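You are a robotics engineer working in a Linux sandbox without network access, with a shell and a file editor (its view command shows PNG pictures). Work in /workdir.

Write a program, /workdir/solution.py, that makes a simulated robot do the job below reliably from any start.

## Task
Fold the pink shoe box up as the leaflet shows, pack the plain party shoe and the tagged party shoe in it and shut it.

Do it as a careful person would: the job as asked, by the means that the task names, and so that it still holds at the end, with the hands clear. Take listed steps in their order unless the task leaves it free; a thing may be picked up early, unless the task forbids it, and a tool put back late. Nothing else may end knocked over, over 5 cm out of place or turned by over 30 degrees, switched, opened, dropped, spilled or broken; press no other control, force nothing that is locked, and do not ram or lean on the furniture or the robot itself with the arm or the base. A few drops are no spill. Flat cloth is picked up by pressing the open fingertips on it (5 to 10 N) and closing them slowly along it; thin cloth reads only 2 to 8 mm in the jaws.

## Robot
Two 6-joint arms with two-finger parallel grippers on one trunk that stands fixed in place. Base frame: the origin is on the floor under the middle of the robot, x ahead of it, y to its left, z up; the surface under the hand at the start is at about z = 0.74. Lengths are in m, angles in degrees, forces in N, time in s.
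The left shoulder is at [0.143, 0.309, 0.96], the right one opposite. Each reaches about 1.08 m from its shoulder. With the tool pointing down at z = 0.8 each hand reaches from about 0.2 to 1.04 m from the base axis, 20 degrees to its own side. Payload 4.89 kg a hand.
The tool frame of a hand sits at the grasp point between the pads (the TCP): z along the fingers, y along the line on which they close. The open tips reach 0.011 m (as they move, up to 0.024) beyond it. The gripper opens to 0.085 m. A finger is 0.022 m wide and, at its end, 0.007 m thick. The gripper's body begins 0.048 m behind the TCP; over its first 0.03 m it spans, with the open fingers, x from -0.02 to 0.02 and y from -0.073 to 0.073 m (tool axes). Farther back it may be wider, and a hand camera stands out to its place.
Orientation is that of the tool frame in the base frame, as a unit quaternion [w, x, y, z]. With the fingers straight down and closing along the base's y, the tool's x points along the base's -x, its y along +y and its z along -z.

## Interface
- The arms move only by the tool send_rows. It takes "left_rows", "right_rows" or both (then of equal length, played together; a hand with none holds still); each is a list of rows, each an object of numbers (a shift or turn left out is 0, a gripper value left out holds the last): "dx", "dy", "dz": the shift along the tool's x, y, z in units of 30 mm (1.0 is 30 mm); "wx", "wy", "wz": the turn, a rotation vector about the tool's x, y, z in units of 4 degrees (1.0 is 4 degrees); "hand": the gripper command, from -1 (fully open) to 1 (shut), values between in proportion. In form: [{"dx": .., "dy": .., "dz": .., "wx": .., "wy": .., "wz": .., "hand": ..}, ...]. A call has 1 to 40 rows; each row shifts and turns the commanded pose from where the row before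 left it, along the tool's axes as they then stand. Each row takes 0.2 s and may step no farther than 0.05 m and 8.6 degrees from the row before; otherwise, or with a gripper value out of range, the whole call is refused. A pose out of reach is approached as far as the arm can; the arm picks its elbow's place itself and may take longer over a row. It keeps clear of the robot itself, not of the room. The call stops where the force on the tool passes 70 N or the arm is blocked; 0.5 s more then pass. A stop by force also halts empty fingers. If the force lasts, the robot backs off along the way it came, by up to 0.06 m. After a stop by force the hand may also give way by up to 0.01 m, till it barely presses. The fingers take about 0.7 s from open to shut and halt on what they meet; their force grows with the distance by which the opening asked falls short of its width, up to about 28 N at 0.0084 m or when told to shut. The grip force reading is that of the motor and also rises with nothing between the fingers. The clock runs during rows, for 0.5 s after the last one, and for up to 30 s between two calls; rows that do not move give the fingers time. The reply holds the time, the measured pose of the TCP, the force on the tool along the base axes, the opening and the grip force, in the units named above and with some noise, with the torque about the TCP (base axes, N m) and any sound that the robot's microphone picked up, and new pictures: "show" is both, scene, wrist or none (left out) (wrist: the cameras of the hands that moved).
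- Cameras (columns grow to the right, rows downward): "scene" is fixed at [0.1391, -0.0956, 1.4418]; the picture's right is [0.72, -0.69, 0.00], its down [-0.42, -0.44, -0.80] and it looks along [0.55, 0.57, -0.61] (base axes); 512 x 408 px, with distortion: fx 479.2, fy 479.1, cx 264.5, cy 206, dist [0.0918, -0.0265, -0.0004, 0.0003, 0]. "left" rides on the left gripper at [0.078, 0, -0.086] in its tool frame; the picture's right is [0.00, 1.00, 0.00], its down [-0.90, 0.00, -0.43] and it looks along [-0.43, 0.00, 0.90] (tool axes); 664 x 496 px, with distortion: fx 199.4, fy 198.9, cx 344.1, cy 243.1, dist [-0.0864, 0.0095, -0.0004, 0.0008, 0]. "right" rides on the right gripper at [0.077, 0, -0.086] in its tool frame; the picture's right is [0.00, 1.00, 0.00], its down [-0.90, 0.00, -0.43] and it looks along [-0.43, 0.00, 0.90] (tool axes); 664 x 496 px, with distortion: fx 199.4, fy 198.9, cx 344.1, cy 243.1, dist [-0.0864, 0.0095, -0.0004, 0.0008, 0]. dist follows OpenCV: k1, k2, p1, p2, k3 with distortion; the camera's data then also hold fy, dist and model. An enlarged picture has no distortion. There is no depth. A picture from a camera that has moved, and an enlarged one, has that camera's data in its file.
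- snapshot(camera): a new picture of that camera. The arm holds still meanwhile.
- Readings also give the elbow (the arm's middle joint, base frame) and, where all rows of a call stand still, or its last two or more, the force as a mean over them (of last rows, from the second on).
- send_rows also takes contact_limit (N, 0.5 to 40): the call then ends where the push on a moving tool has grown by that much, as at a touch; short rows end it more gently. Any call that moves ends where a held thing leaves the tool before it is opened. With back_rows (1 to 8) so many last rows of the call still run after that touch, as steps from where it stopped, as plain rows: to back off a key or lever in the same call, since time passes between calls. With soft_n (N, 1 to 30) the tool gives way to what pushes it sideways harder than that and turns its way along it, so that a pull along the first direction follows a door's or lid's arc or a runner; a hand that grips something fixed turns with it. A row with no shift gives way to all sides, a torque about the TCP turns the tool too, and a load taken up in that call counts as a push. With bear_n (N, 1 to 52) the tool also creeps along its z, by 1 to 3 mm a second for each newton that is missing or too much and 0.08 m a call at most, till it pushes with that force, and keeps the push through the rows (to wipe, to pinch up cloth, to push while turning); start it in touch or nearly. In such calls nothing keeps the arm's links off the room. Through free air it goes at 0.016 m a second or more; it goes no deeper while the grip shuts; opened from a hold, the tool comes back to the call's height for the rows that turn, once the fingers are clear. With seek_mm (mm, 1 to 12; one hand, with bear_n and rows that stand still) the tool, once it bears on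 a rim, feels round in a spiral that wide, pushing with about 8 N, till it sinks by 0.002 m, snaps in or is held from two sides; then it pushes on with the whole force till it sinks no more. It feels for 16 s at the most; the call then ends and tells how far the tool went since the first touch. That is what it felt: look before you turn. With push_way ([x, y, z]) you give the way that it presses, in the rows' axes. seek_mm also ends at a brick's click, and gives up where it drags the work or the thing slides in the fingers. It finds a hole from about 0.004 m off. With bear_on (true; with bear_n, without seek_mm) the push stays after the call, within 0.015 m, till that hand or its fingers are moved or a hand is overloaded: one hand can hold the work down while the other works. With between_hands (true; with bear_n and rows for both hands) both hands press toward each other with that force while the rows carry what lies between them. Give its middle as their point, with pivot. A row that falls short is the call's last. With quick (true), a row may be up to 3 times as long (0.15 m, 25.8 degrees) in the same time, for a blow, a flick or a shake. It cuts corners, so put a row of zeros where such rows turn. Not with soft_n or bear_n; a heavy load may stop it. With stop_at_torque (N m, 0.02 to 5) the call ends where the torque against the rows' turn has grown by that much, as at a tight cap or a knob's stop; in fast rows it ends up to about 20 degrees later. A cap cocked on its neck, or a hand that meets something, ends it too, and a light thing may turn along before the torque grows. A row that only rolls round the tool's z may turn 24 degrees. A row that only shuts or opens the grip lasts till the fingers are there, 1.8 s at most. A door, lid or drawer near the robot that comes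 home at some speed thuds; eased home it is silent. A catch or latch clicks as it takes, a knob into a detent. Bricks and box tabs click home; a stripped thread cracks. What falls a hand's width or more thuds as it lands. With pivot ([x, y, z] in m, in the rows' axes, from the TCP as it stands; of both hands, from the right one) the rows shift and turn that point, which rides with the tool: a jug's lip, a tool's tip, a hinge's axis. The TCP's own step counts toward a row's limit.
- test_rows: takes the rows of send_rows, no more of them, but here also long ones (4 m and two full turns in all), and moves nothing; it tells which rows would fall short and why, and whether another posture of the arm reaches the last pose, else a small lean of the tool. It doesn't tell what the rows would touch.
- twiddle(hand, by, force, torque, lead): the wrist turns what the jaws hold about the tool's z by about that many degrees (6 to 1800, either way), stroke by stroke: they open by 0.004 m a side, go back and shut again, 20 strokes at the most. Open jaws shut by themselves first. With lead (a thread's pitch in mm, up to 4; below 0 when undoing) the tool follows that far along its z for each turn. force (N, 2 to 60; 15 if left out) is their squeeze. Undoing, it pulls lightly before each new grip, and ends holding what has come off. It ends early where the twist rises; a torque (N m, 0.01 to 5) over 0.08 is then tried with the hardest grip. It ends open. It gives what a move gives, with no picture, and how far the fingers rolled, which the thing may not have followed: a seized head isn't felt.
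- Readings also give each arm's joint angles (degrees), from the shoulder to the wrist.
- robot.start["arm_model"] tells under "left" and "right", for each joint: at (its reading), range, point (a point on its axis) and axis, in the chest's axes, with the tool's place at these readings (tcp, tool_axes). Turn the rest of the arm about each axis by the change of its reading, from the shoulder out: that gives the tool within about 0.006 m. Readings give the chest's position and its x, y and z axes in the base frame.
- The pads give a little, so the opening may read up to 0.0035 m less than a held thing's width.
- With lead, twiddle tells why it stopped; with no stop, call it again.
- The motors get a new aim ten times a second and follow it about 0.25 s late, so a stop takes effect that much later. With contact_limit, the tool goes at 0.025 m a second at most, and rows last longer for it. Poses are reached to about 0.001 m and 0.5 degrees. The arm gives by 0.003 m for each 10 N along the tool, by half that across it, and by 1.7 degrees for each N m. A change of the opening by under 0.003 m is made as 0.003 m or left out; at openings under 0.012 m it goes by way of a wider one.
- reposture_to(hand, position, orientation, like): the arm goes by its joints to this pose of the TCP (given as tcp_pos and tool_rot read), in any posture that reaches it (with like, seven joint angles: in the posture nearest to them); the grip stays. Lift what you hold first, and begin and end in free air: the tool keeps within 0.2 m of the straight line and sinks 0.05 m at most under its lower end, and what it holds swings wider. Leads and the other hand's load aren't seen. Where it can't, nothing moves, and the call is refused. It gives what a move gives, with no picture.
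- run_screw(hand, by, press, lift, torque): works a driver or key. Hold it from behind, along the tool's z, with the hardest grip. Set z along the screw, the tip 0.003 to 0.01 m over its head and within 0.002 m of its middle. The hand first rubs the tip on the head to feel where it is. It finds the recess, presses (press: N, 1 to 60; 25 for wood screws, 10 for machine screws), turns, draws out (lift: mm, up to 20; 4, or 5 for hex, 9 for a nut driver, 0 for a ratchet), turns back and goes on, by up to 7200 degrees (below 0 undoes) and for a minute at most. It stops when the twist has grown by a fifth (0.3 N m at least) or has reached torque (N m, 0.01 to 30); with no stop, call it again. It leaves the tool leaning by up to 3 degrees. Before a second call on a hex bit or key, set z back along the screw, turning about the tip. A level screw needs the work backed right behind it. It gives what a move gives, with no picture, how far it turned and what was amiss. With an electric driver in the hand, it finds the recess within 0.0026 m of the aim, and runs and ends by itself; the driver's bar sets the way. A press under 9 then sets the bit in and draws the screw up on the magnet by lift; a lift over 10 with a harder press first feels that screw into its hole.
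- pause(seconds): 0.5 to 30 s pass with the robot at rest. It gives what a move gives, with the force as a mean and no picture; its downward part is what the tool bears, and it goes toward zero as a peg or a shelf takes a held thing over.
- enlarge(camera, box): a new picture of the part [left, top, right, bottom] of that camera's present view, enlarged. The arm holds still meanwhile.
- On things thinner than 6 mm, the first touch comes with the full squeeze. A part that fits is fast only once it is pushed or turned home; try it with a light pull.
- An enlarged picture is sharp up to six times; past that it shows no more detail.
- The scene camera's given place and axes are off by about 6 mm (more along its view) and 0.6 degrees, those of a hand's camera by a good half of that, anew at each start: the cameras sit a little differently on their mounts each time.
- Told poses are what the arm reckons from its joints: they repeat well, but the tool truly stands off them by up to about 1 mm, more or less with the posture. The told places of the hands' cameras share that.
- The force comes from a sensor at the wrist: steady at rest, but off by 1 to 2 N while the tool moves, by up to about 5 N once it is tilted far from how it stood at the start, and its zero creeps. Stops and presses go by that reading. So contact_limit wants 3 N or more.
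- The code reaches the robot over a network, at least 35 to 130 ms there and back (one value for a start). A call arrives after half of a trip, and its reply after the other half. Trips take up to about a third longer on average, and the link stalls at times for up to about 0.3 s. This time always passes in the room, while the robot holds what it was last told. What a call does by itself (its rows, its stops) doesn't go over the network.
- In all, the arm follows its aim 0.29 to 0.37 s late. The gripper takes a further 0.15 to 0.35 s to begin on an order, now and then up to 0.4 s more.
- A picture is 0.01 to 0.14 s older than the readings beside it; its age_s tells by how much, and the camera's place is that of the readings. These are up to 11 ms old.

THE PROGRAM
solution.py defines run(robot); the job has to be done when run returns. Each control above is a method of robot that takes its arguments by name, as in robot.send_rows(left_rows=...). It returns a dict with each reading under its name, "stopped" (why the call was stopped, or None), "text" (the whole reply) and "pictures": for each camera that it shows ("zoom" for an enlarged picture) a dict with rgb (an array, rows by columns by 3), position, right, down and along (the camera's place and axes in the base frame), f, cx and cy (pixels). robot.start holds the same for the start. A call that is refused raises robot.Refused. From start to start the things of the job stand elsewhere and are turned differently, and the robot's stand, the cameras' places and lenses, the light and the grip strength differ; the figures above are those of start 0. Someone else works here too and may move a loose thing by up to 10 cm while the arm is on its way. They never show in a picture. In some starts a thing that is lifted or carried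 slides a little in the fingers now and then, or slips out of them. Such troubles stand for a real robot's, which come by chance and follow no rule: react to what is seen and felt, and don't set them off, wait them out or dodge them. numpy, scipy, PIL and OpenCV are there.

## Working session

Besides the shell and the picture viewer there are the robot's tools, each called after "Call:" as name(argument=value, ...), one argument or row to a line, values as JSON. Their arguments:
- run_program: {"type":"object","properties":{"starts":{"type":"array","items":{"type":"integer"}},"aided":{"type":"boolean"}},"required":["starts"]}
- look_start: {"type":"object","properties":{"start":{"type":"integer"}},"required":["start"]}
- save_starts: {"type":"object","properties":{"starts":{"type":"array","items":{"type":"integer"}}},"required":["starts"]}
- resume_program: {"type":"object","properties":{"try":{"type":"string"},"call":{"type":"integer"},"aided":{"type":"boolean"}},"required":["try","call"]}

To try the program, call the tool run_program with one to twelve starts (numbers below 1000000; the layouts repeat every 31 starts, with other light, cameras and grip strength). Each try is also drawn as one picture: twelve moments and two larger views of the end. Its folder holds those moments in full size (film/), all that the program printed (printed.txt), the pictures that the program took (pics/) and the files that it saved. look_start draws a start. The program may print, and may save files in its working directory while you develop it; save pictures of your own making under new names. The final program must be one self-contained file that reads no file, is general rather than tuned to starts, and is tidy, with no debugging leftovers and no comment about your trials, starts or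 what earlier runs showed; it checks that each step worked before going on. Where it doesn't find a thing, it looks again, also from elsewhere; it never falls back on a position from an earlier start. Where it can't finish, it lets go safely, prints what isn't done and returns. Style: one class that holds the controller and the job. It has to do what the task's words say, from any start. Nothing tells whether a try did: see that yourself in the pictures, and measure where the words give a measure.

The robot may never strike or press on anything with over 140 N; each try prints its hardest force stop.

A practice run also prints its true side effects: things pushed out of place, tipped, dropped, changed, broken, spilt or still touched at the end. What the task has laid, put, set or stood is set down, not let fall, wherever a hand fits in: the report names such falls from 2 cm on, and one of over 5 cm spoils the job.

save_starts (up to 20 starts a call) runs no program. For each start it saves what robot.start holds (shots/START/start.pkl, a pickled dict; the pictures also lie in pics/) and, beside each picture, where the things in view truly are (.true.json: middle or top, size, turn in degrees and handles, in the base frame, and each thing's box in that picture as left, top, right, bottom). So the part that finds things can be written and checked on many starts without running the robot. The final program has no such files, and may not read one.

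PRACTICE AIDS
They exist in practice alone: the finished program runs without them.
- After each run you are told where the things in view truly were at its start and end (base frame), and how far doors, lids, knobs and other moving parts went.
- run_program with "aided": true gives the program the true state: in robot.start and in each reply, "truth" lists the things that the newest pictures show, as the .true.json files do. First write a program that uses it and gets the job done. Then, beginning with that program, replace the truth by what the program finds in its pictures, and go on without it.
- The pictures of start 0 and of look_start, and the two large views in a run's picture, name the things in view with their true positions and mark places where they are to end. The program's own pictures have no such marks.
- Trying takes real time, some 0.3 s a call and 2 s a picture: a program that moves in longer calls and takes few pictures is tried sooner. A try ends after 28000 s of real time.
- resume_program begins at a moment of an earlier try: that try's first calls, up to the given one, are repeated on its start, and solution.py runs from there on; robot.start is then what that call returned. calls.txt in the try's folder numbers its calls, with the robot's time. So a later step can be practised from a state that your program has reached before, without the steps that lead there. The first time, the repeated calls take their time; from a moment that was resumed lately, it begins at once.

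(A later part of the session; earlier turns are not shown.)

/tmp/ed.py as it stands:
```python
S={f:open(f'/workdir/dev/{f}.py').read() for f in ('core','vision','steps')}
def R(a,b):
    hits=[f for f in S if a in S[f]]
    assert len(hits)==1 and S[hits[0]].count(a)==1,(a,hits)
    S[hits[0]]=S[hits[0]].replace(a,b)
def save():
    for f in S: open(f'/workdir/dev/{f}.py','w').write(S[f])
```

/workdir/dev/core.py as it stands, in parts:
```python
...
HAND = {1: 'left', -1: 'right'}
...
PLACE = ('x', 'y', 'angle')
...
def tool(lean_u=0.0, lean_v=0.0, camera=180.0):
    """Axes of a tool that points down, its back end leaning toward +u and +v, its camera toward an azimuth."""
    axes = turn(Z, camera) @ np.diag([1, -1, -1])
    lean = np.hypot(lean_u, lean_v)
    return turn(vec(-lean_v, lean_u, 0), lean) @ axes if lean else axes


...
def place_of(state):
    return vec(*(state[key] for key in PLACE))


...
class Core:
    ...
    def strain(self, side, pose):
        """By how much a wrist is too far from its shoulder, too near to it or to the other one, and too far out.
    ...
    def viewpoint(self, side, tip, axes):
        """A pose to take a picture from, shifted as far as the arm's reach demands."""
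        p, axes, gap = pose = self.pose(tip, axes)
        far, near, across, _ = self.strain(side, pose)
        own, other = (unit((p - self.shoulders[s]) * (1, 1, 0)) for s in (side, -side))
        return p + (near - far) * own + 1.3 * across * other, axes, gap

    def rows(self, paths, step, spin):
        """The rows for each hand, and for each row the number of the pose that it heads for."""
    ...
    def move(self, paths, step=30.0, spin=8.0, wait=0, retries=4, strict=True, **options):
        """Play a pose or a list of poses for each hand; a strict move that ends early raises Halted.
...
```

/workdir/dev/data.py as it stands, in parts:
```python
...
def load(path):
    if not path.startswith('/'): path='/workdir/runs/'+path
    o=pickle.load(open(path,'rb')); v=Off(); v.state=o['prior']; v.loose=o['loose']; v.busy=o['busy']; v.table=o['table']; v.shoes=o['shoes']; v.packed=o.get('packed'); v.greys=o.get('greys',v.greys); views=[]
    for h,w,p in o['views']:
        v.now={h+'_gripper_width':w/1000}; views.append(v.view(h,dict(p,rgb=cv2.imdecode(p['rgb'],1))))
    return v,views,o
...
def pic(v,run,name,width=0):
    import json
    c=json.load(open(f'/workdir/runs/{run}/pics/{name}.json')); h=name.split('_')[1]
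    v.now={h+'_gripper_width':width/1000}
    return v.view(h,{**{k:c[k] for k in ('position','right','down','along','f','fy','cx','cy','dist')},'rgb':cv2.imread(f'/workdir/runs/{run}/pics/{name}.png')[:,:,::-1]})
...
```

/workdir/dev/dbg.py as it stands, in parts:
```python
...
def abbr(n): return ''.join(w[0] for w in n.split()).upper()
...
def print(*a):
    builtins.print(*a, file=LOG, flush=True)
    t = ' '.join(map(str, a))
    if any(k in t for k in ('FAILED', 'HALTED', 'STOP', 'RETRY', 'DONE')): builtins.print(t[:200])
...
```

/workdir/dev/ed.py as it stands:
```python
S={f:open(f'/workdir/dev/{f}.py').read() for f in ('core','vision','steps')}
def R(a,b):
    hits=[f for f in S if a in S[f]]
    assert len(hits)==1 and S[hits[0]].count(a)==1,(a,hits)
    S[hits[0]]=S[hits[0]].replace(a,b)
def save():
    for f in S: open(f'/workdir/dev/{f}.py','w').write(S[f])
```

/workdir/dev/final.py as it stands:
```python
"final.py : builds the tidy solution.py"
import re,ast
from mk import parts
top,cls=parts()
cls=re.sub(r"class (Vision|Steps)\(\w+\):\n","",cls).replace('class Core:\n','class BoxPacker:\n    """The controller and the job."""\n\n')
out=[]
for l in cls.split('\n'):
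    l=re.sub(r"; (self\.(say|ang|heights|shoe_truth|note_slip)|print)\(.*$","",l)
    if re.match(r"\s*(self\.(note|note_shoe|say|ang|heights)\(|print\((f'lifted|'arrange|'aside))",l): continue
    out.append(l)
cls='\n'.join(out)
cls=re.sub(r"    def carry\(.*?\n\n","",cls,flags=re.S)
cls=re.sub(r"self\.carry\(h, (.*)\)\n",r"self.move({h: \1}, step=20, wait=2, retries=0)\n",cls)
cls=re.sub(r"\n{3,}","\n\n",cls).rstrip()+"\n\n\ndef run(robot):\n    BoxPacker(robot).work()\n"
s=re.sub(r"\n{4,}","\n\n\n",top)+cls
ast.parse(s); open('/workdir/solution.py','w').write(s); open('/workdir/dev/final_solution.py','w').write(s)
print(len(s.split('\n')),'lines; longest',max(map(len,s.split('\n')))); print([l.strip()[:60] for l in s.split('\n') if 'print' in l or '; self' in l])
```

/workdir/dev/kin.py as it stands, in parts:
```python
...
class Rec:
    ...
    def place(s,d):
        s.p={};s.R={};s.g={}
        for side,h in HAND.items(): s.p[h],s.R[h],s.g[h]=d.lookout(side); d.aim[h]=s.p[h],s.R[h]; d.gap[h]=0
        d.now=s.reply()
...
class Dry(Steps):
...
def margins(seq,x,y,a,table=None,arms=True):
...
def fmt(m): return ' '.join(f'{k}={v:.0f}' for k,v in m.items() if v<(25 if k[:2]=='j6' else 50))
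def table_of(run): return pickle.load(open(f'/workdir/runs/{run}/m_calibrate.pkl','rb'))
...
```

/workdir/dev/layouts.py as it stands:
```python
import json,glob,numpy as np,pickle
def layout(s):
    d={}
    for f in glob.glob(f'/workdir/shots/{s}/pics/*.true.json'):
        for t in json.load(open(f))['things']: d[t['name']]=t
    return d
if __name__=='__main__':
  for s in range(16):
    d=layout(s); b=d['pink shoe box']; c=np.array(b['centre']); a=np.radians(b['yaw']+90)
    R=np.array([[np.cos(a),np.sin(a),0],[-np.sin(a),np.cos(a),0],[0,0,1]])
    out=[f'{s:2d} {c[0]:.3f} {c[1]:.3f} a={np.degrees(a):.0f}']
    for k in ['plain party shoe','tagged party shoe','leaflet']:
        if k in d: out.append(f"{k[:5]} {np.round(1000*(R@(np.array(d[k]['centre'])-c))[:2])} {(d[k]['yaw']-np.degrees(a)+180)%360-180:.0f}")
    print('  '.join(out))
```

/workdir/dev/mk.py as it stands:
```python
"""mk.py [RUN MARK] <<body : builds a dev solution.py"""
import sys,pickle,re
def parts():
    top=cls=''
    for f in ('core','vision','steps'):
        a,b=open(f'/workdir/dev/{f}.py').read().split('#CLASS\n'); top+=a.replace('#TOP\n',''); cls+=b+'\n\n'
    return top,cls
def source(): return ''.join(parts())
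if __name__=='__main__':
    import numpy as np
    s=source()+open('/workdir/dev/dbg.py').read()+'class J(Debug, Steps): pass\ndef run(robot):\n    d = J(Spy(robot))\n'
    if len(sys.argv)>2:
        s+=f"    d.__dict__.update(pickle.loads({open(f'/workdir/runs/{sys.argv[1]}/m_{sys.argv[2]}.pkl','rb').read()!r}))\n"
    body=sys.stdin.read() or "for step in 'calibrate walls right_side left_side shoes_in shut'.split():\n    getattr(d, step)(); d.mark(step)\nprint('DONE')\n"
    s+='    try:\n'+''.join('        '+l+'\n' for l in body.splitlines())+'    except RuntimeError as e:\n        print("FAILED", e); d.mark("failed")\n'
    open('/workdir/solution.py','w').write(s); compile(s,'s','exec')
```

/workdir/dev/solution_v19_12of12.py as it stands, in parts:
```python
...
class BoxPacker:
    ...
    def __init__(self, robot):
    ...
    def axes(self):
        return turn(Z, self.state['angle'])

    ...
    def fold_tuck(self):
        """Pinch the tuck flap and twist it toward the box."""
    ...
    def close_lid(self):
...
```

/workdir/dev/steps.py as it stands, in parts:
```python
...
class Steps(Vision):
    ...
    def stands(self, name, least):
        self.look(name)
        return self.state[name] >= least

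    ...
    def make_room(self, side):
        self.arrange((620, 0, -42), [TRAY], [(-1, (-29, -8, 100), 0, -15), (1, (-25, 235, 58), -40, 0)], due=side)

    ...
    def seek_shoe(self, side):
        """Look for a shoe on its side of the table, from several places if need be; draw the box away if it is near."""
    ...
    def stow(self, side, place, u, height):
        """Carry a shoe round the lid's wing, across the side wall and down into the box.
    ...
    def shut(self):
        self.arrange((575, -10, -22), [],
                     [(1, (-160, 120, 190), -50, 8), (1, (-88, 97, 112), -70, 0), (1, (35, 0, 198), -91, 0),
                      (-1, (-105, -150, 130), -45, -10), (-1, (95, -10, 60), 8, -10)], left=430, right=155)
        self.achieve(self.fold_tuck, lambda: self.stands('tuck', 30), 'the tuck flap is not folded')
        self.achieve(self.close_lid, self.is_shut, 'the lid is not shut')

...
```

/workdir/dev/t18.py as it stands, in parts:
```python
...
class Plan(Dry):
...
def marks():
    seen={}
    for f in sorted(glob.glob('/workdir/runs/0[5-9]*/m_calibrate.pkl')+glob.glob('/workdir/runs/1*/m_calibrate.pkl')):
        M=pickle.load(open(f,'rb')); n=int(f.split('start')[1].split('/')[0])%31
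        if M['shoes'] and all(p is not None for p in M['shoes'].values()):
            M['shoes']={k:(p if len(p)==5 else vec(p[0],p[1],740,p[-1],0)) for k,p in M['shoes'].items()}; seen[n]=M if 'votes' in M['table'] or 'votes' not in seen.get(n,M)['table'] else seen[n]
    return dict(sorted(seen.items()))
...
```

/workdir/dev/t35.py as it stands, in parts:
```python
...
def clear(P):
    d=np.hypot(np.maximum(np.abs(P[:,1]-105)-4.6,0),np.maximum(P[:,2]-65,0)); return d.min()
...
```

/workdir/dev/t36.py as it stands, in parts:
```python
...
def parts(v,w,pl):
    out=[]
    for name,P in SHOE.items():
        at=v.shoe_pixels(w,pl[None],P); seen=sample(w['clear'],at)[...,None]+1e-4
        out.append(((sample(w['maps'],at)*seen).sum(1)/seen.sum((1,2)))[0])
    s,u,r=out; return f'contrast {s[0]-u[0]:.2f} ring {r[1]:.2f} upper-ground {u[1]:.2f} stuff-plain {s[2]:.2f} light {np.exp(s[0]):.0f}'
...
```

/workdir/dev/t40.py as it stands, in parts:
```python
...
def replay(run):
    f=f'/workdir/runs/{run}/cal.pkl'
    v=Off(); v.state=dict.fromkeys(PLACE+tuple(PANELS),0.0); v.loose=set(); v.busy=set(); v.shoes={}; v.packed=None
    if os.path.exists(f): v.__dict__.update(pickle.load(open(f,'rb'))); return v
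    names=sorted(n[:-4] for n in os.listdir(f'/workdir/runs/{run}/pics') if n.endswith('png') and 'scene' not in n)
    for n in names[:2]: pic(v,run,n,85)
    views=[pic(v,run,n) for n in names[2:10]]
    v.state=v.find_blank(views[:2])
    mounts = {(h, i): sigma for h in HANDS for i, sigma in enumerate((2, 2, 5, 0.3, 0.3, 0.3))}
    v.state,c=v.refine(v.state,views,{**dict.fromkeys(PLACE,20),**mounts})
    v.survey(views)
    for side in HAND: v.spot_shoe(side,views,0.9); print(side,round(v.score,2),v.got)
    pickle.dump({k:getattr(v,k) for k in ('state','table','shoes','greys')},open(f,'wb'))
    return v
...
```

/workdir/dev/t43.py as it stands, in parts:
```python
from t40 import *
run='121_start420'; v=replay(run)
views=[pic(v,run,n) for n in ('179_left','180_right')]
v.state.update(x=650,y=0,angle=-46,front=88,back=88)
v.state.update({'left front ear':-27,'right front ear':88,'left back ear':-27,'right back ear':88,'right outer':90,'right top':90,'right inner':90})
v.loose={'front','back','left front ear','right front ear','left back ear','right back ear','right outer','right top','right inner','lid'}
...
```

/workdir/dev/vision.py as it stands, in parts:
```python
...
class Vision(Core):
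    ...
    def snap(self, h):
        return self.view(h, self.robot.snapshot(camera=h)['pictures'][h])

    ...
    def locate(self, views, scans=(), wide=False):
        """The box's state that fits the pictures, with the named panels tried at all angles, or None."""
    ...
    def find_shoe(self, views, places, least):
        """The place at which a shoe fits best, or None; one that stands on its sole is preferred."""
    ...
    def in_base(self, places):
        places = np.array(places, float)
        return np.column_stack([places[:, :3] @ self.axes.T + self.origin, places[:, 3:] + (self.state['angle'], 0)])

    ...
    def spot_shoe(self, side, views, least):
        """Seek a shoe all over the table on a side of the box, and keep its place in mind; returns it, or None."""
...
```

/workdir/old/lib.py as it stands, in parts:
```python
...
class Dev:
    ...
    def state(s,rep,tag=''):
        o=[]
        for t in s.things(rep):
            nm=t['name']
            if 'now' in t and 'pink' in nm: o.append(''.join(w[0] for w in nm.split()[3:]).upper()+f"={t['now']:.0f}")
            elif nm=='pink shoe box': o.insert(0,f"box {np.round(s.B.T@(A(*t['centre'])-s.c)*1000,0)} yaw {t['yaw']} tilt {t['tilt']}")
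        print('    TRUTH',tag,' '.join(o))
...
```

```bash
cd /workdir/dev; cat > t44.py <<'EOF'
from t40 import *
run='121_start420'; v=replay(run)
v.look=None
names=sorted(n[:-4] for n in os.listdir(f'/workdir/runs/{run}/pics') if n.endswith('png') and 'scene' not in n); print(names[24:42])
# follow the run's own sequence of looks
v.state.update(x=644,y=10,angle=-45,front=88,back=92,lid=0)
v.state.update({'left front ear':-27,'right front ear':-27,'left back ear':-35,'right back ear':-35})
v.loose={'front','back','left front ear','right front ear','left back ear','right back ear','lid'}
def show(st): print(st is not None,{abbr(k):round(x) for k,x in v.got.items() if isinstance(k,str) and (k in v.loose or k in PLACE)},v.counts.sum(0))
for n,ear in (('133_right',None),('138_right','right back ear'),('146_right','right front ear'),('153_right',None)):
    if ear: v.state[ear]=88
    st=v.locate([pic(v,run,n)],[ear] if ear else []); show(st)
    if n!='153_right' and st: v.state=st
views=[pic(v,run,n) for n in ('179_left','180_right')]
S0=dict(v.state); v.loose|={'right outer','right top','right inner'}; rng=np.random.default_rng(0)
for i in range(10):
    v.state={**S0,'right outer':90,'right top':90,'right inner':90}
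    if i: v.state.update({k:S0[k]+rng.normal()*s for k,s in {'x':2,'y':2,'angle':1,'right front ear':15,'right back ear':15,'front':4,'back':4}.items()})
    show(v.locate(views,['right outer']))
EOF
python3 t44.py
```

```text
['116_right', '117_left', '118_right', '120_left', '121_right', '129_left', '130_right', '132_left', '133_right', '138_right', '146_right', '153_right', '179_left', '180_right', '181_left', '182_right', '183_left', '184_right']
True {'X': 653, 'Y': 1, 'A': -45, 'F': 88, 'B': 96, 'L': -6, 'LFE': -32, 'LBE': -22, 'RFE': -35, 'RBE': -28} [283 380]
True {'X': 653, 'Y': 1, 'A': -45, 'F': 86, 'B': 96, 'L': -5, 'LFE': -31, 'LBE': -22, 'RFE': -35, 'RBE': -28} [213 352]
True {'X': 654, 'Y': 0, 'A': -45, 'F': 86, 'B': 87, 'L': -5, 'LFE': -31, 'LBE': -28, 'RFE': -32, 'RBE': -120} [232 344]
True {'X': 649, 'Y': 5, 'A': -45, 'F': 86, 'B': 82, 'L': 0, 'LFE': -26, 'LBE': -32, 'RFE': 0, 'RBE': -120} [319 394]
True {'X': 644, 'Y': 9, 'A': -45, 'F': 87, 'B': 88, 'L': 0, 'LFE': -25, 'LBE': -32, 'RFE': 12, 'RBE': -120, 'RO': 90, 'RT': 90, 'RI': 97} [728 811]
True {'X': 644, 'Y': 9, 'A': -45, 'F': 87, 'B': 88, 'L': 0, 'LFE': -25, 'LBE': -32, 'RFE': 13, 'RBE': -128, 'RO': 90, 'RT': 90, 'RI': 97} [700 839]
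True {'X': 644, 'Y': 9, 'A': -45, 'F': 87, 'B': 88, 'L': 0, 'LFE': -25, 'LBE': -32, 'RFE': 12, 'RBE': -99, 'RO': 90, 'RT': 99, 'RI': 88} [728 814]
True {'X': 644, 'Y': 9, 'A': -45, 'F': 87, 'B': 88, 'L': 0, 'LFE': -25, 'LBE': -32, 'RFE': 15, 'RBE': -112, 'RO': 90, 'RT': 89, 'RI': 90} [699 794]
True {'X': 644, 'Y': 9, 'A': -45, 'F': 87, 'B': 88, 'L': 0, 'LFE': -25, 'LBE': -32, 'RFE': 7, 'RBE': -105, 'RO': 90, 'RT': 89, 'RI': 98} [712 839]
True {'X': 644, 'Y': 9, 'A': -45, 'F': 87, 'B': 88, 'L': 1, 'LFE': -25, 'LBE': -32, 'RFE': 13, 'RBE': -122, 'RO': 90, 'RT': 90, 'RI': 97} [726 810]
True {'X': 644, 'Y': 9, 'A': -45, 'F': 87, 'B': 89, 'L': 0, 'LFE': -26, 'LBE': -32, 'RFE': 9, 'RBE': -106, 'RO': 90, 'RT': 90, 'RI': 97} [715 838]
True {'X': 644, 'Y': 9, 'A': -45, 'F': 87, 'B': 88, 'L': 0, 'LFE': -25, 'LBE': -32, 'RFE': 11, 'RBE': -102, 'RO': 90, 'RT': 88, 'RI': 99} [721 833]
True {'X': 644, 'Y': 9, 'A': -45, 'F': 87, 'B': 88, 'L': 0, 'LFE': -25, 'LBE': -33, 'RFE': 9, 'RBE': -106, 'RO': 90, 'RT': 88, 'RI': 99} [717 836]
True {'X': 644, 'Y': 9, 'A': -45, 'F': 87, 'B': 88, 'L': 0, 'LFE': -25, 'LBE': -33, 'RFE': 11, 'RBE': -126, 'RO': 90, 'RT': 91, 'RI': 90} [680 776]
```

```bash
cd /workdir/dev; sed -i "s/(('133_right',None),('138_right','right back ear'),('146_right','right front ear'),('153_right',None))/(('133_right',None),('138_right',None),('146_right','right back ear'),('153_right','right front ear'))/; s/if n!='153_right' and st/if st/; s/range(10)/range(24)/" t44.py; python3 t44.py
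```

```text
['116_right', '117_left', '118_right', '120_left', '121_right', '129_left', '130_right', '132_left', '133_right', '138_right', '146_right', '153_right', '179_left', '180_right', '181_left', '182_right', '183_left', '184_right']
True {'X': 653, 'Y': 1, 'A': -45, 'F': 88, 'B': 96, 'L': -6, 'LFE': -32, 'LBE': -22, 'RFE': -35, 'RBE': -28} [283 380]
True {'X': 653, 'Y': 1, 'A': -45, 'F': 86, 'B': 96, 'L': -5, 'LFE': -31, 'LBE': -22, 'RFE': -35, 'RBE': -28} [214 352]
True {'X': 654, 'Y': 0, 'A': -45, 'F': 87, 'B': 88, 'L': -6, 'LFE': -33, 'LBE': -28, 'RFE': -35, 'RBE': 94} [262 353]
True {'X': 649, 'Y': 5, 'A': -45, 'F': 86, 'B': 82, 'L': 0, 'LFE': -27, 'LBE': -32, 'RFE': 93, 'RBE': 94} [326 388]
True {'X': 644, 'Y': 9, 'A': -45, 'F': 87, 'B': 88, 'L': 1, 'LFE': -25, 'LBE': -33, 'RFE': 86, 'RBE': 86, 'RO': 78, 'RT': 92, 'RI': 66} [672 777]
True {'X': 644, 'Y': 10, 'A': -45, 'F': 87, 'B': 88, 'L': 1, 'LFE': -25, 'LBE': -32, 'RFE': 94, 'RBE': 86, 'RO': 90, 'RT': 90, 'RI': 97} [737 797]
True {'X': 644, 'Y': 10, 'A': -45, 'F': 87, 'B': 88, 'L': 1, 'LFE': -25, 'LBE': -32, 'RFE': 95, 'RBE': 86, 'RO': 90, 'RT': 89, 'RI': 98} [735 803]
True {'X': 644, 'Y': 10, 'A': -45, 'F': 87, 'B': 88, 'L': 0, 'LFE': -25, 'LBE': -32, 'RFE': 92, 'RBE': 94, 'RO': 90, 'RT': 88, 'RI': 99} [727 797]
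True {'X': 644, 'Y': 10, 'A': -45, 'F': 87, 'B': 88, 'L': 1, 'LFE': -25, 'LBE': -33, 'RFE': 97, 'RBE': 95, 'RO': 90, 'RT': 89, 'RI': 98} [728 785]
True {'X': 643, 'Y': 10, 'A': -45, 'F': 87, 'B': 87, 'L': 1, 'LFE': -25, 'LBE': -31, 'RFE': 86, 'RBE': 86, 'RO': 90, 'RT': 91, 'RI': 90} [725 805]
True {'X': 644, 'Y': 10, 'A': -45, 'F': 87, 'B': 88, 'L': 1, 'LFE': -25, 'LBE': -33, 'RFE': 97, 'RBE': 96, 'RO': 90, 'RT': 90, 'RI': 97} [728 785]
True {'X': 643, 'Y': 10, 'A': -45, 'F': 89, 'B': 88, 'L': 1, 'LFE': -26, 'LBE': -32, 'RFE': 86, 'RBE': 102, 'RO': 90, 'RT': 89, 'RI': 90} [708 815]
True {'X': 644, 'Y': 10, 'A': -45, 'F': 87, 'B': 87, 'L': 1, 'LFE': -25, 'LBE': -32, 'RFE': 93, 'RBE': 86, 'RO': 90, 'RT': 88, 'RI': 99} [742 811]
True {'X': 644, 'Y': 10, 'A': -45, 'F': 87, 'B': 88, 'L': 1, 'LFE': -25, 'LBE': -32, 'RFE': 96, 'RBE': 86, 'RO': 90, 'RT': 90, 'RI': 97} [732 804]
True {'X': 643, 'Y': 10, 'A': -45, 'F': 87, 'B': 88, 'L': 1, 'LFE': -25, 'LBE': -32, 'RFE': 86, 'RBE': 86, 'RO': 90, 'RT': 91, 'RI': 90} [723 782]
True {'X': 644, 'Y': 10, 'A': -45, 'F': 87, 'B': 88, 'L': 1, 'LFE': -25, 'LBE': -33, 'RFE': 85, 'RBE': 99, 'RO': 90, 'RT': 91, 'RI': 90} [714 770]
True {'X': 644, 'Y': 10, 'A': -45, 'F': 87, 'B': 88, 'L': 1, 'LFE': -25, 'LBE': -32, 'RFE': 94, 'RBE': 94, 'RO': 90, 'RT': 89, 'RI': 98} [729 784]
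True {'X': 644, 'Y': 10, 'A': -45, 'F': 87, 'B': 88, 'L': 1, 'LFE': -25, 'LBE': -33, 'RFE': 86, 'RBE': 97, 'RO': 90, 'RT': 90, 'RI': 97} [742 799]
True {'X': 644, 'Y': 10, 'A': -45, 'F': 87, 'B': 88, 'L': 1, 'LFE': -25, 'LBE': -32, 'RFE': 94, 'RBE': 95, 'RO': 90, 'RT': 89, 'RI': 98} [728 789]
True {'X': 644, 'Y': 10, 'A': -45, 'F': 87, 'B': 88, 'L': 1, 'LFE': -25, 'LBE': -32, 'RFE': 94, 'RBE': 96, 'RO': 90, 'RT': 89, 'RI': 98} [729 786]
True {'X': 644, 'Y': 10, 'A': -45, 'F': 87, 'B': 88, 'L': 1, 'LFE': -25, 'LBE': -33, 'RFE': 93, 'RBE': 94, 'RO': 90, 'RT': 88, 'RI': 99} [726 786]
True {'X': 644, 'Y': 10, 'A': -45, 'F': 87, 'B': 88, 'L': 1, 'LFE': -25, 'LBE': -32, 'RFE': 94, 'RBE': 86, 'RO': 90, 'RT': 89, 'RI': 98} [735 800]
True {'X': 644, 'Y': 10, 'A': -45, 'F': 87, 'B': 88, 'L': 1, 'LFE': -25, 'LBE': -33, 'RFE': 85, 'RBE': 97, 'RO': 90, 'RT': 89, 'RI': 90} [712 769]
True {'X': 644, 'Y': 10, 'A': -45, 'F': 87, 'B': 88, 'L': 1, 'LFE': -25, 'LBE': -32, 'RFE': 91, 'RBE': 92, 'RO': 90, 'RT': 88, 'RI': 99} [728 790]
True {'X': 644, 'Y': 10, 'A': -45, 'F': 87, 'B': 88, 'L': 1, 'LFE': -25, 'LBE': -33, 'RFE': 96, 'RBE': 93, 'RO': 90, 'RT': 87, 'RI': 90} [700 757]
True {'X': 643, 'Y': 10, 'A': -45, 'F': 87, 'B': 88, 'L': 1, 'LFE': -25, 'LBE': -32, 'RFE': 86, 'RBE': 86, 'RO': 90, 'RT': 95, 'RI': 91} [752 811]
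True {'X': 643, 'Y': 10, 'A': -45, 'F': 89, 'B': 88, 'L': 1, 'LFE': -26, 'LBE': -33, 'RFE': 86, 'RBE': 86, 'RO': 90, 'RT': 96, 'RI': 91} [749 858]
True {'X': 644, 'Y': 10, 'A': -45, 'F': 87, 'B': 88, 'L': 0, 'LFE': -25, 'LBE': -32, 'RFE': 91, 'RBE': 94, 'RO': 90, 'RT': 96, 'RI': 91} [726 790]
```

```bash
cd /workdir/dev; cat > /tmp/e.py <<'EOF'
from ed import *
R('''        Ground that shines has no colour, but is lighter than the upper. A place that is in view in fewer pictures
        than the quorum scores less.
''','''        A place that is in view in fewer pictures than the quorum scores less.
''')
R("""            ground = np.maximum(ring[1], np.minimum(1.3 * (ring[0] - upper[0]), 0.9))
            fit = np.clip(stuffing[0] - upper[0], -1, 1.1) + 1.4 * ground - 1.2 * upper[1] - stuffing[2]
""","""            fit = np.clip(stuffing[0] - upper[0], -1, 1.1) + 1.4 * ring[1] - 1.2 * upper[1] - stuffing[2]
""")
R("""        place = self.find_shoe(views, np.array(places), least)
        if place is not None:
            self.shoes[side] = place""","""        place = self.find_shoe(views, np.array([*places, self.shoes.get(side, places[0])]), least)
        if place is not None:
            self.shoes[side] = place""")
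R("""        self.state.update(dict.fromkeys(parts, 90))
        if self.stands(parts[0], 80):""","""        self.state.update(dict.fromkeys(parts, 90))
        self.loose -= set(parts)
        if self.stands(parts[0], 80):""")
R("stop = tool(8, -10, 330)","stop = tool(8, -10, min(330, 352 - self.state['angle']))")
R('''    def seek_shoe(self, side):
        """Look for a shoe on its side of the table, from several places if need be; draw the box away if it is near."""
        h, views = HAND[side], []
        self.make_room(side)
        for u, v, lean in ((130, 270, 25), (-20, 260, 10), (200, 230, 10)):
            self.move({h: self.viewpoint(side, (u, side * v, 275), tool(-lean))}, wait=2, strict=False)
            views.append(self.snap(h))
            found = self.spot_shoe(side, views, 1.2)
''','''    def seek_shoe(self, side, first):
        """Look for a shoe on its side of the table, from several places if need be; draw the box away if it is near.

        What shines on the table can hide a shoe from one place, so each search has another place first.
        """
        h = HAND[side]
        self.make_room(side)
        for u, v, lean in np.roll([(130, 270, 25), (200, 230, 10), (-20, 260, 10)], -first, 0):
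            self.move({h: self.viewpoint(side, (u, side * v, 275), tool(-lean))}, wait=2, strict=False)
            found = self.spot_shoe(side, [self.snap(h)], 1.25)
''')
R("""        if found is None:
            raise RuntimeError('a shoe cannot be found')""","""        if side not in self.shoes:
            raise RuntimeError('a shoe cannot be found')""")
R("""        for _ in range(8):
            try:
                self.stow(side, self.seek_shoe(side) if place is None else place, u, height)""","""        for count in range(8):
            try:
                self.stow(side, self.seek_shoe(side, count) if place is None else place, u, height)""")
R("self.in_base([place]), 1.1)","self.in_base([place]), 0.95)")
save()
EOF
PYTHONPATH=.:$PYTHONPATH python3 /tmp/e.py; python3 t40.py; sed -i "s/v.loose|={'right outer','right top','right inner'}; //" t44.py; python3 t44.py | awk '{print $1}' | uniq -c; sed -i "s/k in v.loose or k in PLACE/k in v.loose or k in PLACE or k=='right outer'/; s/range(24)/range(8)/" t44.py; python3 t44.py | tail -8
```

```text
{'angle': np.float64(-44.0), 'front': np.float64(-176.0), 'back': np.float64(500.0), 'left': np.float64(476.0), 'right': np.float64(-368.0), 'origin': array([ 683., -166.,  740.])}
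table coords [ 218.2 -243.     0. ]
363_right 1.19 [ 570.8 -397.7  740.   331.2    0. ] contrast 0.94 ring 0.30 upper-ground 0.14 stuff-plain 0.00 light 214
  at true 1.08 [ 670.  -493.   740.   312.8    0. ] contrast 0.75 ring 0.36 upper-ground 0.09 stuff-plain 0.06 light 137
366_right 1.29 [ 670.8 -493.7  740.   309.6    0. ] contrast 0.84 ring 0.42 upper-ground 0.10 stuff-plain 0.03 light 112
  cum 1.29 [ 670.8 -493.7  740.   309.6    0. ]
  at true 1.29 [ 671.  -494.   740.   309.6    0. ] contrast 0.84 ring 0.42 upper-ground 0.10 stuff-plain 0.03 light 111
368_right 1.19 [ 391.  -333.9  740.   270.4    0. ] contrast 0.93 ring 0.97 upper-ground 0.90 stuff-plain 0.00 light 249
  cum 1.29 [ 670.8 -493.7  740.   309.6    0. ]
  at true 0.0 [ 635.  -526.   740.   286.4    0. ] contrast -0.03 ring 0.00 upper-ground 0.00 stuff-plain 0.00 light 145
370_right 1.6 [ 668.8 -492.7  740.   312.     0. ] contrast 0.92 ring 0.61 upper-ground 0.13 stuff-plain 0.02 light 129
  cum 1.42 [ 669.8 -492.7  740.   311.2    0. ]
  at true 1.6 [ 669. -493.  740.  312.    0.] contrast 0.92 ring 0.61 upper-ground 0.13 stuff-plain 0.02 light 129
      1 ['116_right',
     28 True
True {'X': 644, 'Y': 9, 'A': -45, 'F': 88, 'B': 88, 'L': 0, 'LFE': -26, 'LBE': -33, 'RFE': 89, 'RBE': 90, 'RO': 72} [561 748]
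True {'X': 644, 'Y': 9, 'A': -45, 'F': 87, 'B': 88, 'L': 1, 'LFE': -25, 'LBE': -32, 'RFE': 86, 'RBE': 86, 'RO': 90} [717 795]
True {'X': 643, 'Y': 10, 'A': -45, 'F': 88, 'B': 88, 'L': 1, 'LFE': -26, 'LBE': -32, 'RFE': 96, 'RBE': 86, 'RO': 90} [713 809]
True {'X': 644, 'Y': 10, 'A': -45, 'F': 89, 'B': 88, 'L': 0, 'LFE': -26, 'LBE': -33, 'RFE': 96, 'RBE': 96, 'RO': 90} [694 801]
True {'X': 644, 'Y': 10, 'A': -45, 'F': 88, 'B': 88, 'L': 1, 'LFE': -26, 'LBE': -33, 'RFE': 96, 'RBE': 95, 'RO': 87} [678 786]
True {'X': 643, 'Y': 10, 'A': -45, 'F': 88, 'B': 87, 'L': 1, 'LFE': -26, 'LBE': -31, 'RFE': 86, 'RBE': 86, 'RO': 90} [729 783]
True {'X': 644, 'Y': 10, 'A': -45, 'F': 88, 'B': 88, 'L': 1, 'LFE': -26, 'LBE': -33, 'RFE': 97, 'RBE': 96, 'RO': 90} [698 751]
True {'X': 644, 'Y': 10, 'A': -45, 'F': 87, 'B': 88, 'L': 1, 'LFE': -25, 'LBE': -32, 'RFE': 85, 'RBE': 102, 'RO': 90} [703 788]
```

```bash
cd /workdir/dev; cat > t45.py <<'EOF'
"the lock check with fixed top and inner panels on recorded looks"
from data import *
k=int(sys.argv[1]); n=0
for f in sorted(glob.glob('/workdir/runs/*/b_*.pkl'))[k::2]:
    o=pickle.load(open(f,'rb')); sc=o.get('scans')
    if not sc or len(sc)!=1 or 'outer' not in sc[0]: continue
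    try: v,views,o=load(f)
    except Exception as e: continue
    h=sc[0].split()[0]; v.loose=set(v.loose)-{f'{h} {p}' for p in ('outer','top','inner')}
    st=v.locate(views,sc); n+=1
    t=o['truth'].get(sc[0])
    if st is None or st[sc[0]]<87 or (t or 90)<85: print(f[14:],len(views),'old',o['state'] and round(o['state'][sc[0]]),'new',round(v.got[sc[0]]),st is not None,'true',t)
print(n)
EOF
(timeout 400 python3 t45.py 0 > /tmp/a & timeout 400 python3 t45.py 1 > /tmp/b; wait); cat /tmp/a /tmp/b
```

```text
057_start3/b_129.pkl 2 old 24 new 0 False true 90.4
057_start3/b_137.pkl 2 old 0 new 0 False true 90.4
081_start44/b_133.pkl 2 old 18 new 18 True true 0.7
101_start20/b_151.pkl 2 old 90 new 84 True true 89.6
102_start19/b_123.pkl 2 old 89 new 84 True true 89.5
67
052_start10/b_081.pkl 2 old 20 new 18 True true 0.3
057_start3/b_133.pkl 2 old 0 new 0 False true 90.4
057_start3/b_141.pkl 2 old 48 new 39 False true 90.4
064_start14/b_117.pkl 2 old 15 new 15 True true 0.5
107_start50/b_124.pkl 2 old 89 new 84 True true 89.6
44
```

```bash
cd /workdir/dev; cat > t46.py <<'EOF'
from t40 import *
run='121_start420'; v=replay(run)
v.state.update(x=644,y=10,angle=-45,front=88,back=92,lid=0)
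v.state.update({'left front ear':-27,'right front ear':-27,'left back ear':-35,'right back ear':-35})
v.loose={'front','back','left front ear','right front ear','left back ear','right back ear','lid'}
for n,ear in (('133_right',None),('138_right',None),('146_right','right back ear'),('153_right','right front ear')):
    if ear: v.state[ear]=88
    v.state=v.locate([pic(v,run,n)],[ear] if ear else [])
views=[pic(v,run,n) for n in ('179_left','180_right')]
S0=dict(v.state); L0=set(v.loose); P={'right outer','right top','right inner'}; F={'front','back','right front ear','right back ear'}
for name,loose,hyp in [('old',L0|P,False),('outer',L0|{'right outer'},False),('outer+hyp',L0|{'right outer'},True),('all fixed',L0-F|{'right outer'},True)][int(sys.argv[1])::2]:
  rng=np.random.default_rng(0); out=[]
  for i in range(30):
    v.state={**S0,'right outer':90,'right top':90,'right inner':90}; v.loose=loose
    if i: v.state.update({k:S0[k]+rng.normal()*s for k,s in {'x':1.5,'y':1.5,'angle':.3,'back':1}.items()})
    if hyp: v.state.update(dict.fromkeys(F,90))
    v.locate(views,['right outer']); out.append(round(v.got['right outer']))
  print(name,out)
EOF
(python3 t46.py 0 > /tmp/a & python3 t46.py 1 > /tmp/b; wait); cat /tmp/a /tmp/b
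```

```text
old [78, 78, 90, 90, 90, 90, 90, 90, 90, 90, 90, 90, 90, 90, 90, 90, 90, 90, 79, 90, 90, 90, 90, 90, 90, 90, 90, 90, 90, 90]
outer+hyp [90, 90, 90, 90, 90, 90, 90, 90, 90, 90, 90, 90, 90, 90, 90, 90, 90, 90, 90, 90, 90, 90, 90, 90, 90, 90, 90, 90, 90, 90]
outer [79, 78, 90, 90, 90, 90, 90, 90, 90, 90, 90, 90, 90, 90, 90, 90, 90, 90, 79, 90, 90, 90, 90, 90, 90, 90, 90, 90, 90, 90]
all fixed [90, 90, 90, 90, 90, 90, 90, 90, 90, 90, 90, 90, 90, 90, 90, 90, 90, 90, 90, 90, 90, 90, 90, 90, 90, 90, 90, 90, 90, 90]
```

```bash
cd /workdir/dev; cat > /tmp/e.py <<'EOF'
from ed import *
R("""        self.state.update(dict.fromkeys(parts, 90))
        self.loose -= set(parts)
        if self.stands(parts[0], 80):
            fixed = ['front', 'back', f'{h} front ear', f'{h} back ear', *parts]
            self.state.update(dict.fromkeys(fixed, 90))
            self.loose -= set(fixed)
            return True
""","""        square = dict.fromkeys(['front', 'back', f'{h} front ear', f'{h} back ear', *parts], 90)
        self.state.update(square)
        self.loose -= set(parts[1:])
        if self.stands(parts[0], 80):
            self.state.update(square)
            self.loose -= set(square)
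            return True
""")
save()
EOF
PYTHONPATH=.:$PYTHONPATH python3 /tmp/e.py; sed -i "s/v.loose=set(v.loose)-{f'{h} {p}' for p in ('outer','top','inner')}/v.loose=set(v.loose)-{f'{h} {p}' for p in ('top','inner')}; v.state.update(dict.fromkeys(['front','back',h+' front ear',h+' back ear'],90))/" t45.py; (timeout 400 python3 t45.py 0 > /tmp/a & timeout 400 python3 t45.py 1 > /tmp/b; wait); cat /tmp/a /tmp/b
cat > t47.py <<'EOF'
from kin import *
T=table_of('119_start82')['table']
for g in ((522,205,35),(559,209,33),(549,149,26),(555,197,-33)):
    r=Rec(); d=Dry.__new__(Dry); d.thick=3; Steps.__init__(d,r); d.state.update(zip(PLACE,g)); d.state.update(front=90,back=90); d.table=T; r.place(d); d.fold_tuck(); d.close_lid()
    seq=np.array([[(h[0]-d.origin)@d.axes for h in row] for row in r.rows]),np.array([[d.axes.T@h[1] for h in row] for row in r.rows])
    print(g,len(r.rows),fmt(margins(seq,*g,T)))
EOF
python3 t47.py; for f in core vision steps; do cp $f.py ${f}_v20.py; done; python3 final.py; diff solution_v19_12of12.py ../solution.py
```

```text
057_start3/b_129.pkl 2 old 24 new 0 False true 90.4
057_start3/b_137.pkl 2 old 0 new 0 False true 90.4
081_start38/b_130.pkl 2 old 93 new 79 True true 89.6
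081_start44/b_133.pkl 2 old 18 new 18 True true 0.7
67
052_start10/b_081.pkl 2 old 20 new 18 True true 0.3
057_start3/b_133.pkl 2 old 0 new 0 False true 90.4
057_start3/b_141.pkl 2 old 48 new 39 False true 90.4
064_start14/b_117.pkl 2 old 15 new 15 True true 0.5
44
(522, 205, 35) 288 nearL=21 farR=19 bench=-9 arms=35 links=20
(559, 209, 33) 289 nearL=20 farR=-6 bench=-22 arms=35 links=34
(549, 149, 26) 290 nearL=27 j6R=25 bench=-1 arms=40 links=43
(555, 197, -33) 290 nearL=-5 bench=32 arms=8 links=-37
1402 lines; longest 120
["print('The box is folded, packed and shut.')", 'print(f\'Stopped: {error}. Not done: {", ".join(name for _, n']
561c561
<         places = places[np.argsort(scores)[-12:]]
---
>         places = places[np.argsort(scores)[-24:]]
616c616,617
<         ahead, across = np.arange(table['front'], table['back'] - 100, 16), np.arange(table['right'], table['left'], 16)
---
>         ahead = np.arange(table['front'] + 40, table['back'] - 100, 16)
>         across = np.arange(table['right'] + 40, table['left'] - 30, 16)
621c622
<         place = self.find_shoe(views, np.array(places), least)
---
>         place = self.find_shoe(views, np.array([*places, self.shoes.get(side, places[0])]), least)
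1031c1032,1034
<         self.state.update(dict.fromkeys(parts, 90))
---
>         square = dict.fromkeys(['front', 'back', f'{h} front ear', f'{h} back ear', *parts], 90)
>         self.state.update(square)
>         self.loose -= set(parts[1:])
1033,1035c1036,1037
<             fixed = ['front', 'back', f'{h} front ear', f'{h} back ear', *parts]
<             self.state.update(dict.fromkeys(fixed, 90))
<             self.loose -= set(fixed)
---
>             self.state.update(square)
>             self.loose -= set(square)
1098,1100c1100,1105
<     def seek_shoe(self, side):
<         """Look for a shoe on its side of the table, from several places if need be; draw the box away if it is near."""
<         h, views = HAND[side], []
---
>     def seek_shoe(self, side, first):
>         """Look for a shoe on its side of the table, from several places if need be; draw the box away if it is near.
> 
>         What shines on the table can hide a shoe from one place, so each search has another place first.
>         """
>         h = HAND[side]
1102c1107
<         for u, v, lean in ((130, 270, 25), (-20, 260, 10), (200, 230, 10)):
---
>         for u, v, lean in np.roll([(130, 270, 25), (200, 230, 10), (-20, 260, 10)], -first, 0):
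1104,1105c1109
<             views.append(self.snap(h))
<             found = self.spot_shoe(side, views, 1.2)
---
>             found = self.spot_shoe(side, [self.snap(h)], 1.25)
1114c1118
<         if found is None:
---
>         if side not in self.shoes:
1126c1130
<         seen = self.find_shoe([self.snap(HAND[side])], self.in_base([place]), 1.1)
---
>         seen = self.find_shoe([self.snap(HAND[side])], self.in_base([place]), 0.95)
1223c1227
<         for _ in range(8):
---
>         for count in range(8):
1225c1229
<                 self.stow(side, self.seek_shoe(side) if place is None else place, u, height)
---
>                 self.stow(side, self.seek_shoe(side, count) if place is None else place, u, height)
1310c1314
<         stop = tool(8, -10, 330)
---
>         stop = tool(8, -10, min(330, 352 - self.state['angle']))
```

```bash
cd /workdir/dev; cat > /tmp/e.py <<'EOF'
from ed import *
R("""        self.state.update(square)
        self.loose -= set(parts[1:])
        if self.stands(parts[0], 80):
            self.state.update(square)
            self.loose -= set(square)
            return True
""","""        self.loose -= set(parts[1:])
        for _ in range(2):
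            self.state.update(square)
            if self.stands(parts[0], 78):
                self.state.update(square)
                self.loose -= set(square)
                return True
""")
save()
EOF
PYTHONPATH=.:$PYTHONPATH python3 /tmp/e.py
cat > t48.py <<'EOF'
from data import *
v,views,o=load('081_start38/b_130.pkl'); sc=o['scans']; h=sc[0].split()[0]; v.loose=set(v.loose)-{f'{h} {p}' for p in ('top','inner')}
for _ in range(2):
    v.state.update(dict.fromkeys(['front','back',h+' front ear',h+' back ear',sc[0]],90)); v.state=v.locate(views,sc); print(v.state[sc[0]])
EOF
python3 t48.py
cat > t47.py <<'EOF'
from kin import *
T=table_of('119_start82')['table']
for g in ((522,205,35),(559,209,33),(549,149,26)):
    r=Rec(); d=Dry.__new__(Dry); d.thick=3; Steps.__init__(d,r); d.state.update(zip(PLACE,g)); d.state.update(front=90,back=90); d.table=T; r.place(d); d.fold_tuck(); d.close_lid()
    P,R=np.array([[(h[0]-d.origin)@d.axes for h in row] for row in r.rows]),np.array([[d.axes.T@h[1] for h in row] for row in r.rows])
    M=[margins((P[i:i+1],R[i:i+1]),*g,T) for i in range(len(P))]
    for k,j in (('farR',1),('bench',1),('nearL',0)):
        i=min(range(len(M)),key=lambda i:M[i][k]); print(g,k,round(M[i][k]),i,P[i,j].round(),R[i,j][:,2].round(2)*100, d.strain(1-2*j,(d.origin+d.axes@P[i,j],d.axes@R[i,j],0)))
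print(T)
EOF
python3 t47.py; grep -h "^arrange (575" ../runs/119_start{82,55,61,124}/log.txt ../runs/11[5-8]*/log.txt | cut -c1-200; cd ../runs/121_start423/pics; for f in 366_left 367_right 380_left 381_right 410_left 411_right; do python3 -c "import json;print(json.load(open('$f.json'))['position'])"; done
```

```text
79.4723157622146
92.9270086685168
(522, 205, 35) farR 19 206 [108. -14.  83.] [-14.  17. -98.] [13.  0.  0.  0.]
(522, 205, 35) bench -9 130 [-15. -93. 123.] [ 79.  -4. -61.] [ 0.   0.   0.  10.1]
(522, 205, 35) nearL 21 72 [-18. 178. 269.] [ 19. -13. -97.] [0.  9.1 0.  0. ]
(559, 209, 33) farR -6 207 [108. -14.  83.] [-14.  17. -98.] [38.4  0.   0.   0. ]
(559, 209, 33) bench -22 136 [-28. -96.  99.] [ 92.  -1. -38.] [ 0.   0.   0.  23.1]
(559, 209, 33) nearL 20 151 [-168.  123.  205.] [ 76. -12. -63.] [0.  9.5 0.  0. ]
(549, 149, 26) farR 54 208 [108. -14.  83.] [-14.  17. -98.] [0. 0. 0. 0.]
(549, 149, 26) bench -1 130 [-15. -93. 123.] [ 79.  -4. -61.] [ 0.   0.   0.  12.9]
(549, 149, 26) nearL 27 151 [-168.  123.  205.] [ 76. -12. -63.] [0.  2.7 0.  0. ]
{'angle': np.float64(-0.25615981597912096), 'front': np.float64(-148.0), 'back': np.float64(532.0), 'left': np.float64(468.0), 'right': np.float64(-376.0), 'origin': array([373.1, 425.8, 740. ]), 'axes': array([[ 1.,  0.,  0.],
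       [-0.,  1.,  0.],
       [ 0.,  0.,  1.]])}
arrange (575, -10, -22) [545.5 360.  -12.1] -594.6 -> [560.5 198.  -32.8] -161.6 [] 0
arrange (575, -10, -22) [561.6 196.8 -33. ] -161.8 -> [561.6 196.8 -32.8] -161.7 [] 0
arrange (575, -10, -22) [458.9 465.2   4.1] -1953.6 -> [554.9 198.2 -33.1] -182.0 [] 0
arrange (575, -10, -22) [553.9 197.4 -33.5] -182.2 -> [556.9 197.4 -33. ] -181.9 [] 0
arrange (575, -10, -22) [535.4 328.3 -14.9] -648.8 -> [544.4 154.3  26.9] -45.3 [] 0
arrange (575, -10, -22) [545.8 155.5  27.2] -45.7 -> [542.8 155.5  27. ] -45.5 [] 0
arrange (575, -10, -22) [570.3 407.2  -2.9] -718.2 -> [642.3 251.2 -21.4] -41.2 [] 0
arrange (575, -10, -22) [642.7 251.  -21.3] -41.3 -> [642.7 251.  -21.3] -41.3 [] 0
arrange (575, -10, -22) [555.6 339.1 -13.8] -484.5 -> [558.6 144.1 -36.5] -77.8 [] 0
arrange (575, -10, -22) [559.9 143.7 -36.4] -78.5 -> [556.9 143.7 -36.7] -77.8 [] 0
[0.349, 0.3652, 1.0787]
[0.5578, 0.0046, 1.1032]
[0.3722, 0.4223, 1.0459]
[0.6816, -0.0506, 1.045]
[0.3706, 0.4227, 1.0451]
[0.6807, -0.0489, 1.0454]
```

```bash
cd /workdir/dev; cat > /tmp/e.py <<'EOF'
from ed import *
R("""            hazard = (crowding @ crowding + strain @ strain) / 50 + overhang @ overhang / 10
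            return -away @ np.minimum(away, 4) - hazard
""","""            hazard = (crowding @ crowding + strain @ strain) / 50 + overhang @ overhang / 10
            return -away @ np.minimum(away, 4) - hazard - 2 * max(state['angle'] - 25, 0) ** 2
""")
R("""        the shoe of the side that is due there has to be room for the hand as well.
""","""        the shoe of the side that is due there has to be room for the hand as well. A box turned far to the left would
        bring the wrists to their stops.
""")
R("(-1, (95, -10, 60), 8, -10)]","(-1, (105, -10, 60), 8, -10)]")
save()
EOF
PYTHONPATH=.:$PYTHONPATH python3 /tmp/e.py
cat > t49.py <<'EOF'
"placements for shutting on the near layouts, with the survey off by some mm"
from t18 import *
A=[]; NS['print']=lambda *a,**k: A.append(a) if a[0]=='arrange' else None
rng=np.random.default_rng(0)
for n,M in marks().items():
    if n not in (0,20,24,28,30,5,11): continue
    for i in range(5 if n in (20,24,28,30) else 1):
        T=dict(M['table']); 
        for k in ('left','right','front'): T[k]+=rng.normal()*6*(i>0)
        r=Rec(); d=Plan.__new__(Plan); d.thick=3; Steps.__init__(d,r); d.state.update(x=545,y=330,angle=rng.uniform(-18,8),front=90,back=90) if n not in (5,11) else d.state.update(x=620,y=0,angle=-42); d.table=T; d.out=[]; r.place(d)
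        d.achieve=lambda *a:None; A.clear(); d.shut(); g=place_of(d.state); r.place(d); r.rows.clear(); d.approach=lambda h:d.move(h()); d.fold_tuck(); d.close_lid()
        seq=np.array([[(h[0]-d.origin)@d.axes for h in row] for row in r.rows]),np.array([[d.axes.T@h[1] for h in row] for row in r.rows])
        print(n,g.round(),A[-1][6],fmt(margins(seq,*g,M['table'])))
EOF
python3 t49.py
```

```text
0 [641. 249. -22.] -41.3 nearL=35 farR=29 bench=32 arms=47 links=30
5 [596. -24. -24.] -0.6 nearL=39 nearR=37 arms=47
11 [596. -24. -24.] -0.6 nearL=39 wall=35 nearR=37 arms=47
20 [563. 201. -32.] -156.7 nearL=-1 bench=32 arms=15 links=-30
20 [545. 195.  27.] -97.3 nearL=-9 farR=23 bench=-2 arms=42 links=46
20 [548. 204.  28.] -118.0 nearL=-13 farR=14 bench=1 arms=42 links=46
20 [554. 201.  27.] -108.5 nearL=-13 farR=13 bench=-1 arms=42 links=48
20 [545. 195.  27.] -95.3 nearL=-10 farR=23 bench=-1 arms=42 links=47
24 [539. 198.  28.] -101.7 nearL=-13 farR=25 bench=-7 arms=42 links=48
24 [536. 198.  28.] -106.9 nearL=-13 farR=27 bench=-6 arms=42 links=47
24 [533. 204.  28.] -121.7 nearL=-20 farR=24 bench=-2 arms=43 links=44
24 [542. 201.  27.] -109.6 nearL=-15 farR=21 bench=-7 arms=42 links=48
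24 [551. 204.  27.] -122.6 nearL=-14 farR=12 bench=-12 arms=42 links=47
28 [557. 144. -37.] -77.3 nearL=12 bench=32 arms=38 links=-7
28 [551. 150.  25.] -44.9 nearL=20 j6R=24 bench=14 arms=41 links=47
28 [545. 144.  25.] -43.8 nearL=25 j6R=24 bench=12 arms=40 links=41
28 [551. 147.  25.] -43.7 nearL=26 j6R=24 bench=11 arms=40 links=44
28 [563. 153. -35.] -79.5 nearL=11 bench=32 arms=40 links=-5
30 [545. 153.  26.] -47.1 nearL=19 j6R=25 bench=11 arms=41 links=45
30 [539. 144.  25.] -45.0 nearL=24 j6R=24 bench=14 arms=41 links=39
30 [545. 165.  26.] -54.1 nearL=12 farR=45 bench=17 arms=41 links=46
30 [536. 147.  25.] -45.7 nearL=22 j6R=25 bench=15 arms=41 links=39
30 [539. 159.  26.] -52.3 nearL=14 bench=17 arms=41 links=47
```

```bash
cd /workdir/dev; cat > t50.py <<'EOF'
from kin import *
T=table_of('119_start82')['table']
def seq_at(a):
    r=Rec(); d=Dry.__new__(Dry); d.thick=3; Steps.__init__(d,r); d.state.update(x=600,y=100,angle=a,front=90,back=90); r.place(d); d.park=lambda *s:None; d.fold_tuck(); d.close_lid()
    return d,np.array([[(h[0]-d.origin)@d.axes for h in row] for row in r.rows]),np.array([[d.axes.T@h[1] for h in row] for row in r.rows])
for g in ((545,195,27),(539,198,28),(563,201,-32)):
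    d,P,R=seq_at(g[2]); M=[margins((P[i:i+1],R[i:i+1]),*g,T) for i in range(len(P))]
    print(g,[(i,round(M[i]['nearL']),P[i,0].round().tolist(),(100*R[i,0][:,2]).round().tolist()) for i in range(len(M)) if M[i]['nearL']<0][::2])
for a in (20,24,28,32,36,40):
    d,P,R=seq_at(a); P,R=P[12::2],R[12::2]
    for y in (175,200):
        best=max(((min(m['nearL'],m['farR']),x,m) for x in range(500,600,8) for m in [margins((P,R),x,y,a,T,arms=False)]),key=lambda t:t[0]); print(a,y,best[1],fmt(best[2]))
EOF
python3 t50.py
```

```text
(545, 195, 27) [(138, -11, [-168.0, 123.0, 205.0], [76.0, -12.0, -63.0]), (140, -11, [-168.0, 123.0, 205.0], [76.0, -12.0, -63.0])]
(539, 198, 28) [(138, -9, [-168.0, 123.0, 205.0], [76.0, -12.0, -63.0]), (140, -9, [-168.0, 123.0, 205.0], [76.0, -12.0, -63.0])]
(563, 201, -32) [(133, -1, [-100.0, 97.0, 120.0], [94.0, -0.0, -34.0])]
20 175 596 nearL=-11 farR=13 bench=-15
20 200 596 nearL=-31 farR=-3 bench=-21
24 175 588 nearL=8 farR=12 bench=-23
24 200 596 nearL=-9 farR=-11 bench=-28
28 175 564 nearL=21 farR=22 bench=-19
28 200 572 nearL=2 farR=-1 bench=-18
32 175 532 nearL=36 farR=38 bench=-1
32 200 540 nearL=15 farR=15 bench=-10
36 175 524 nearL=34 farR=35 bench=-3
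36 200 516 nearL=23 farR=26 bench=-3
40 175 524 nearL=22 farR=21 bench=-12
40 200 516 nearL=11 farR=12 bench=-12
```

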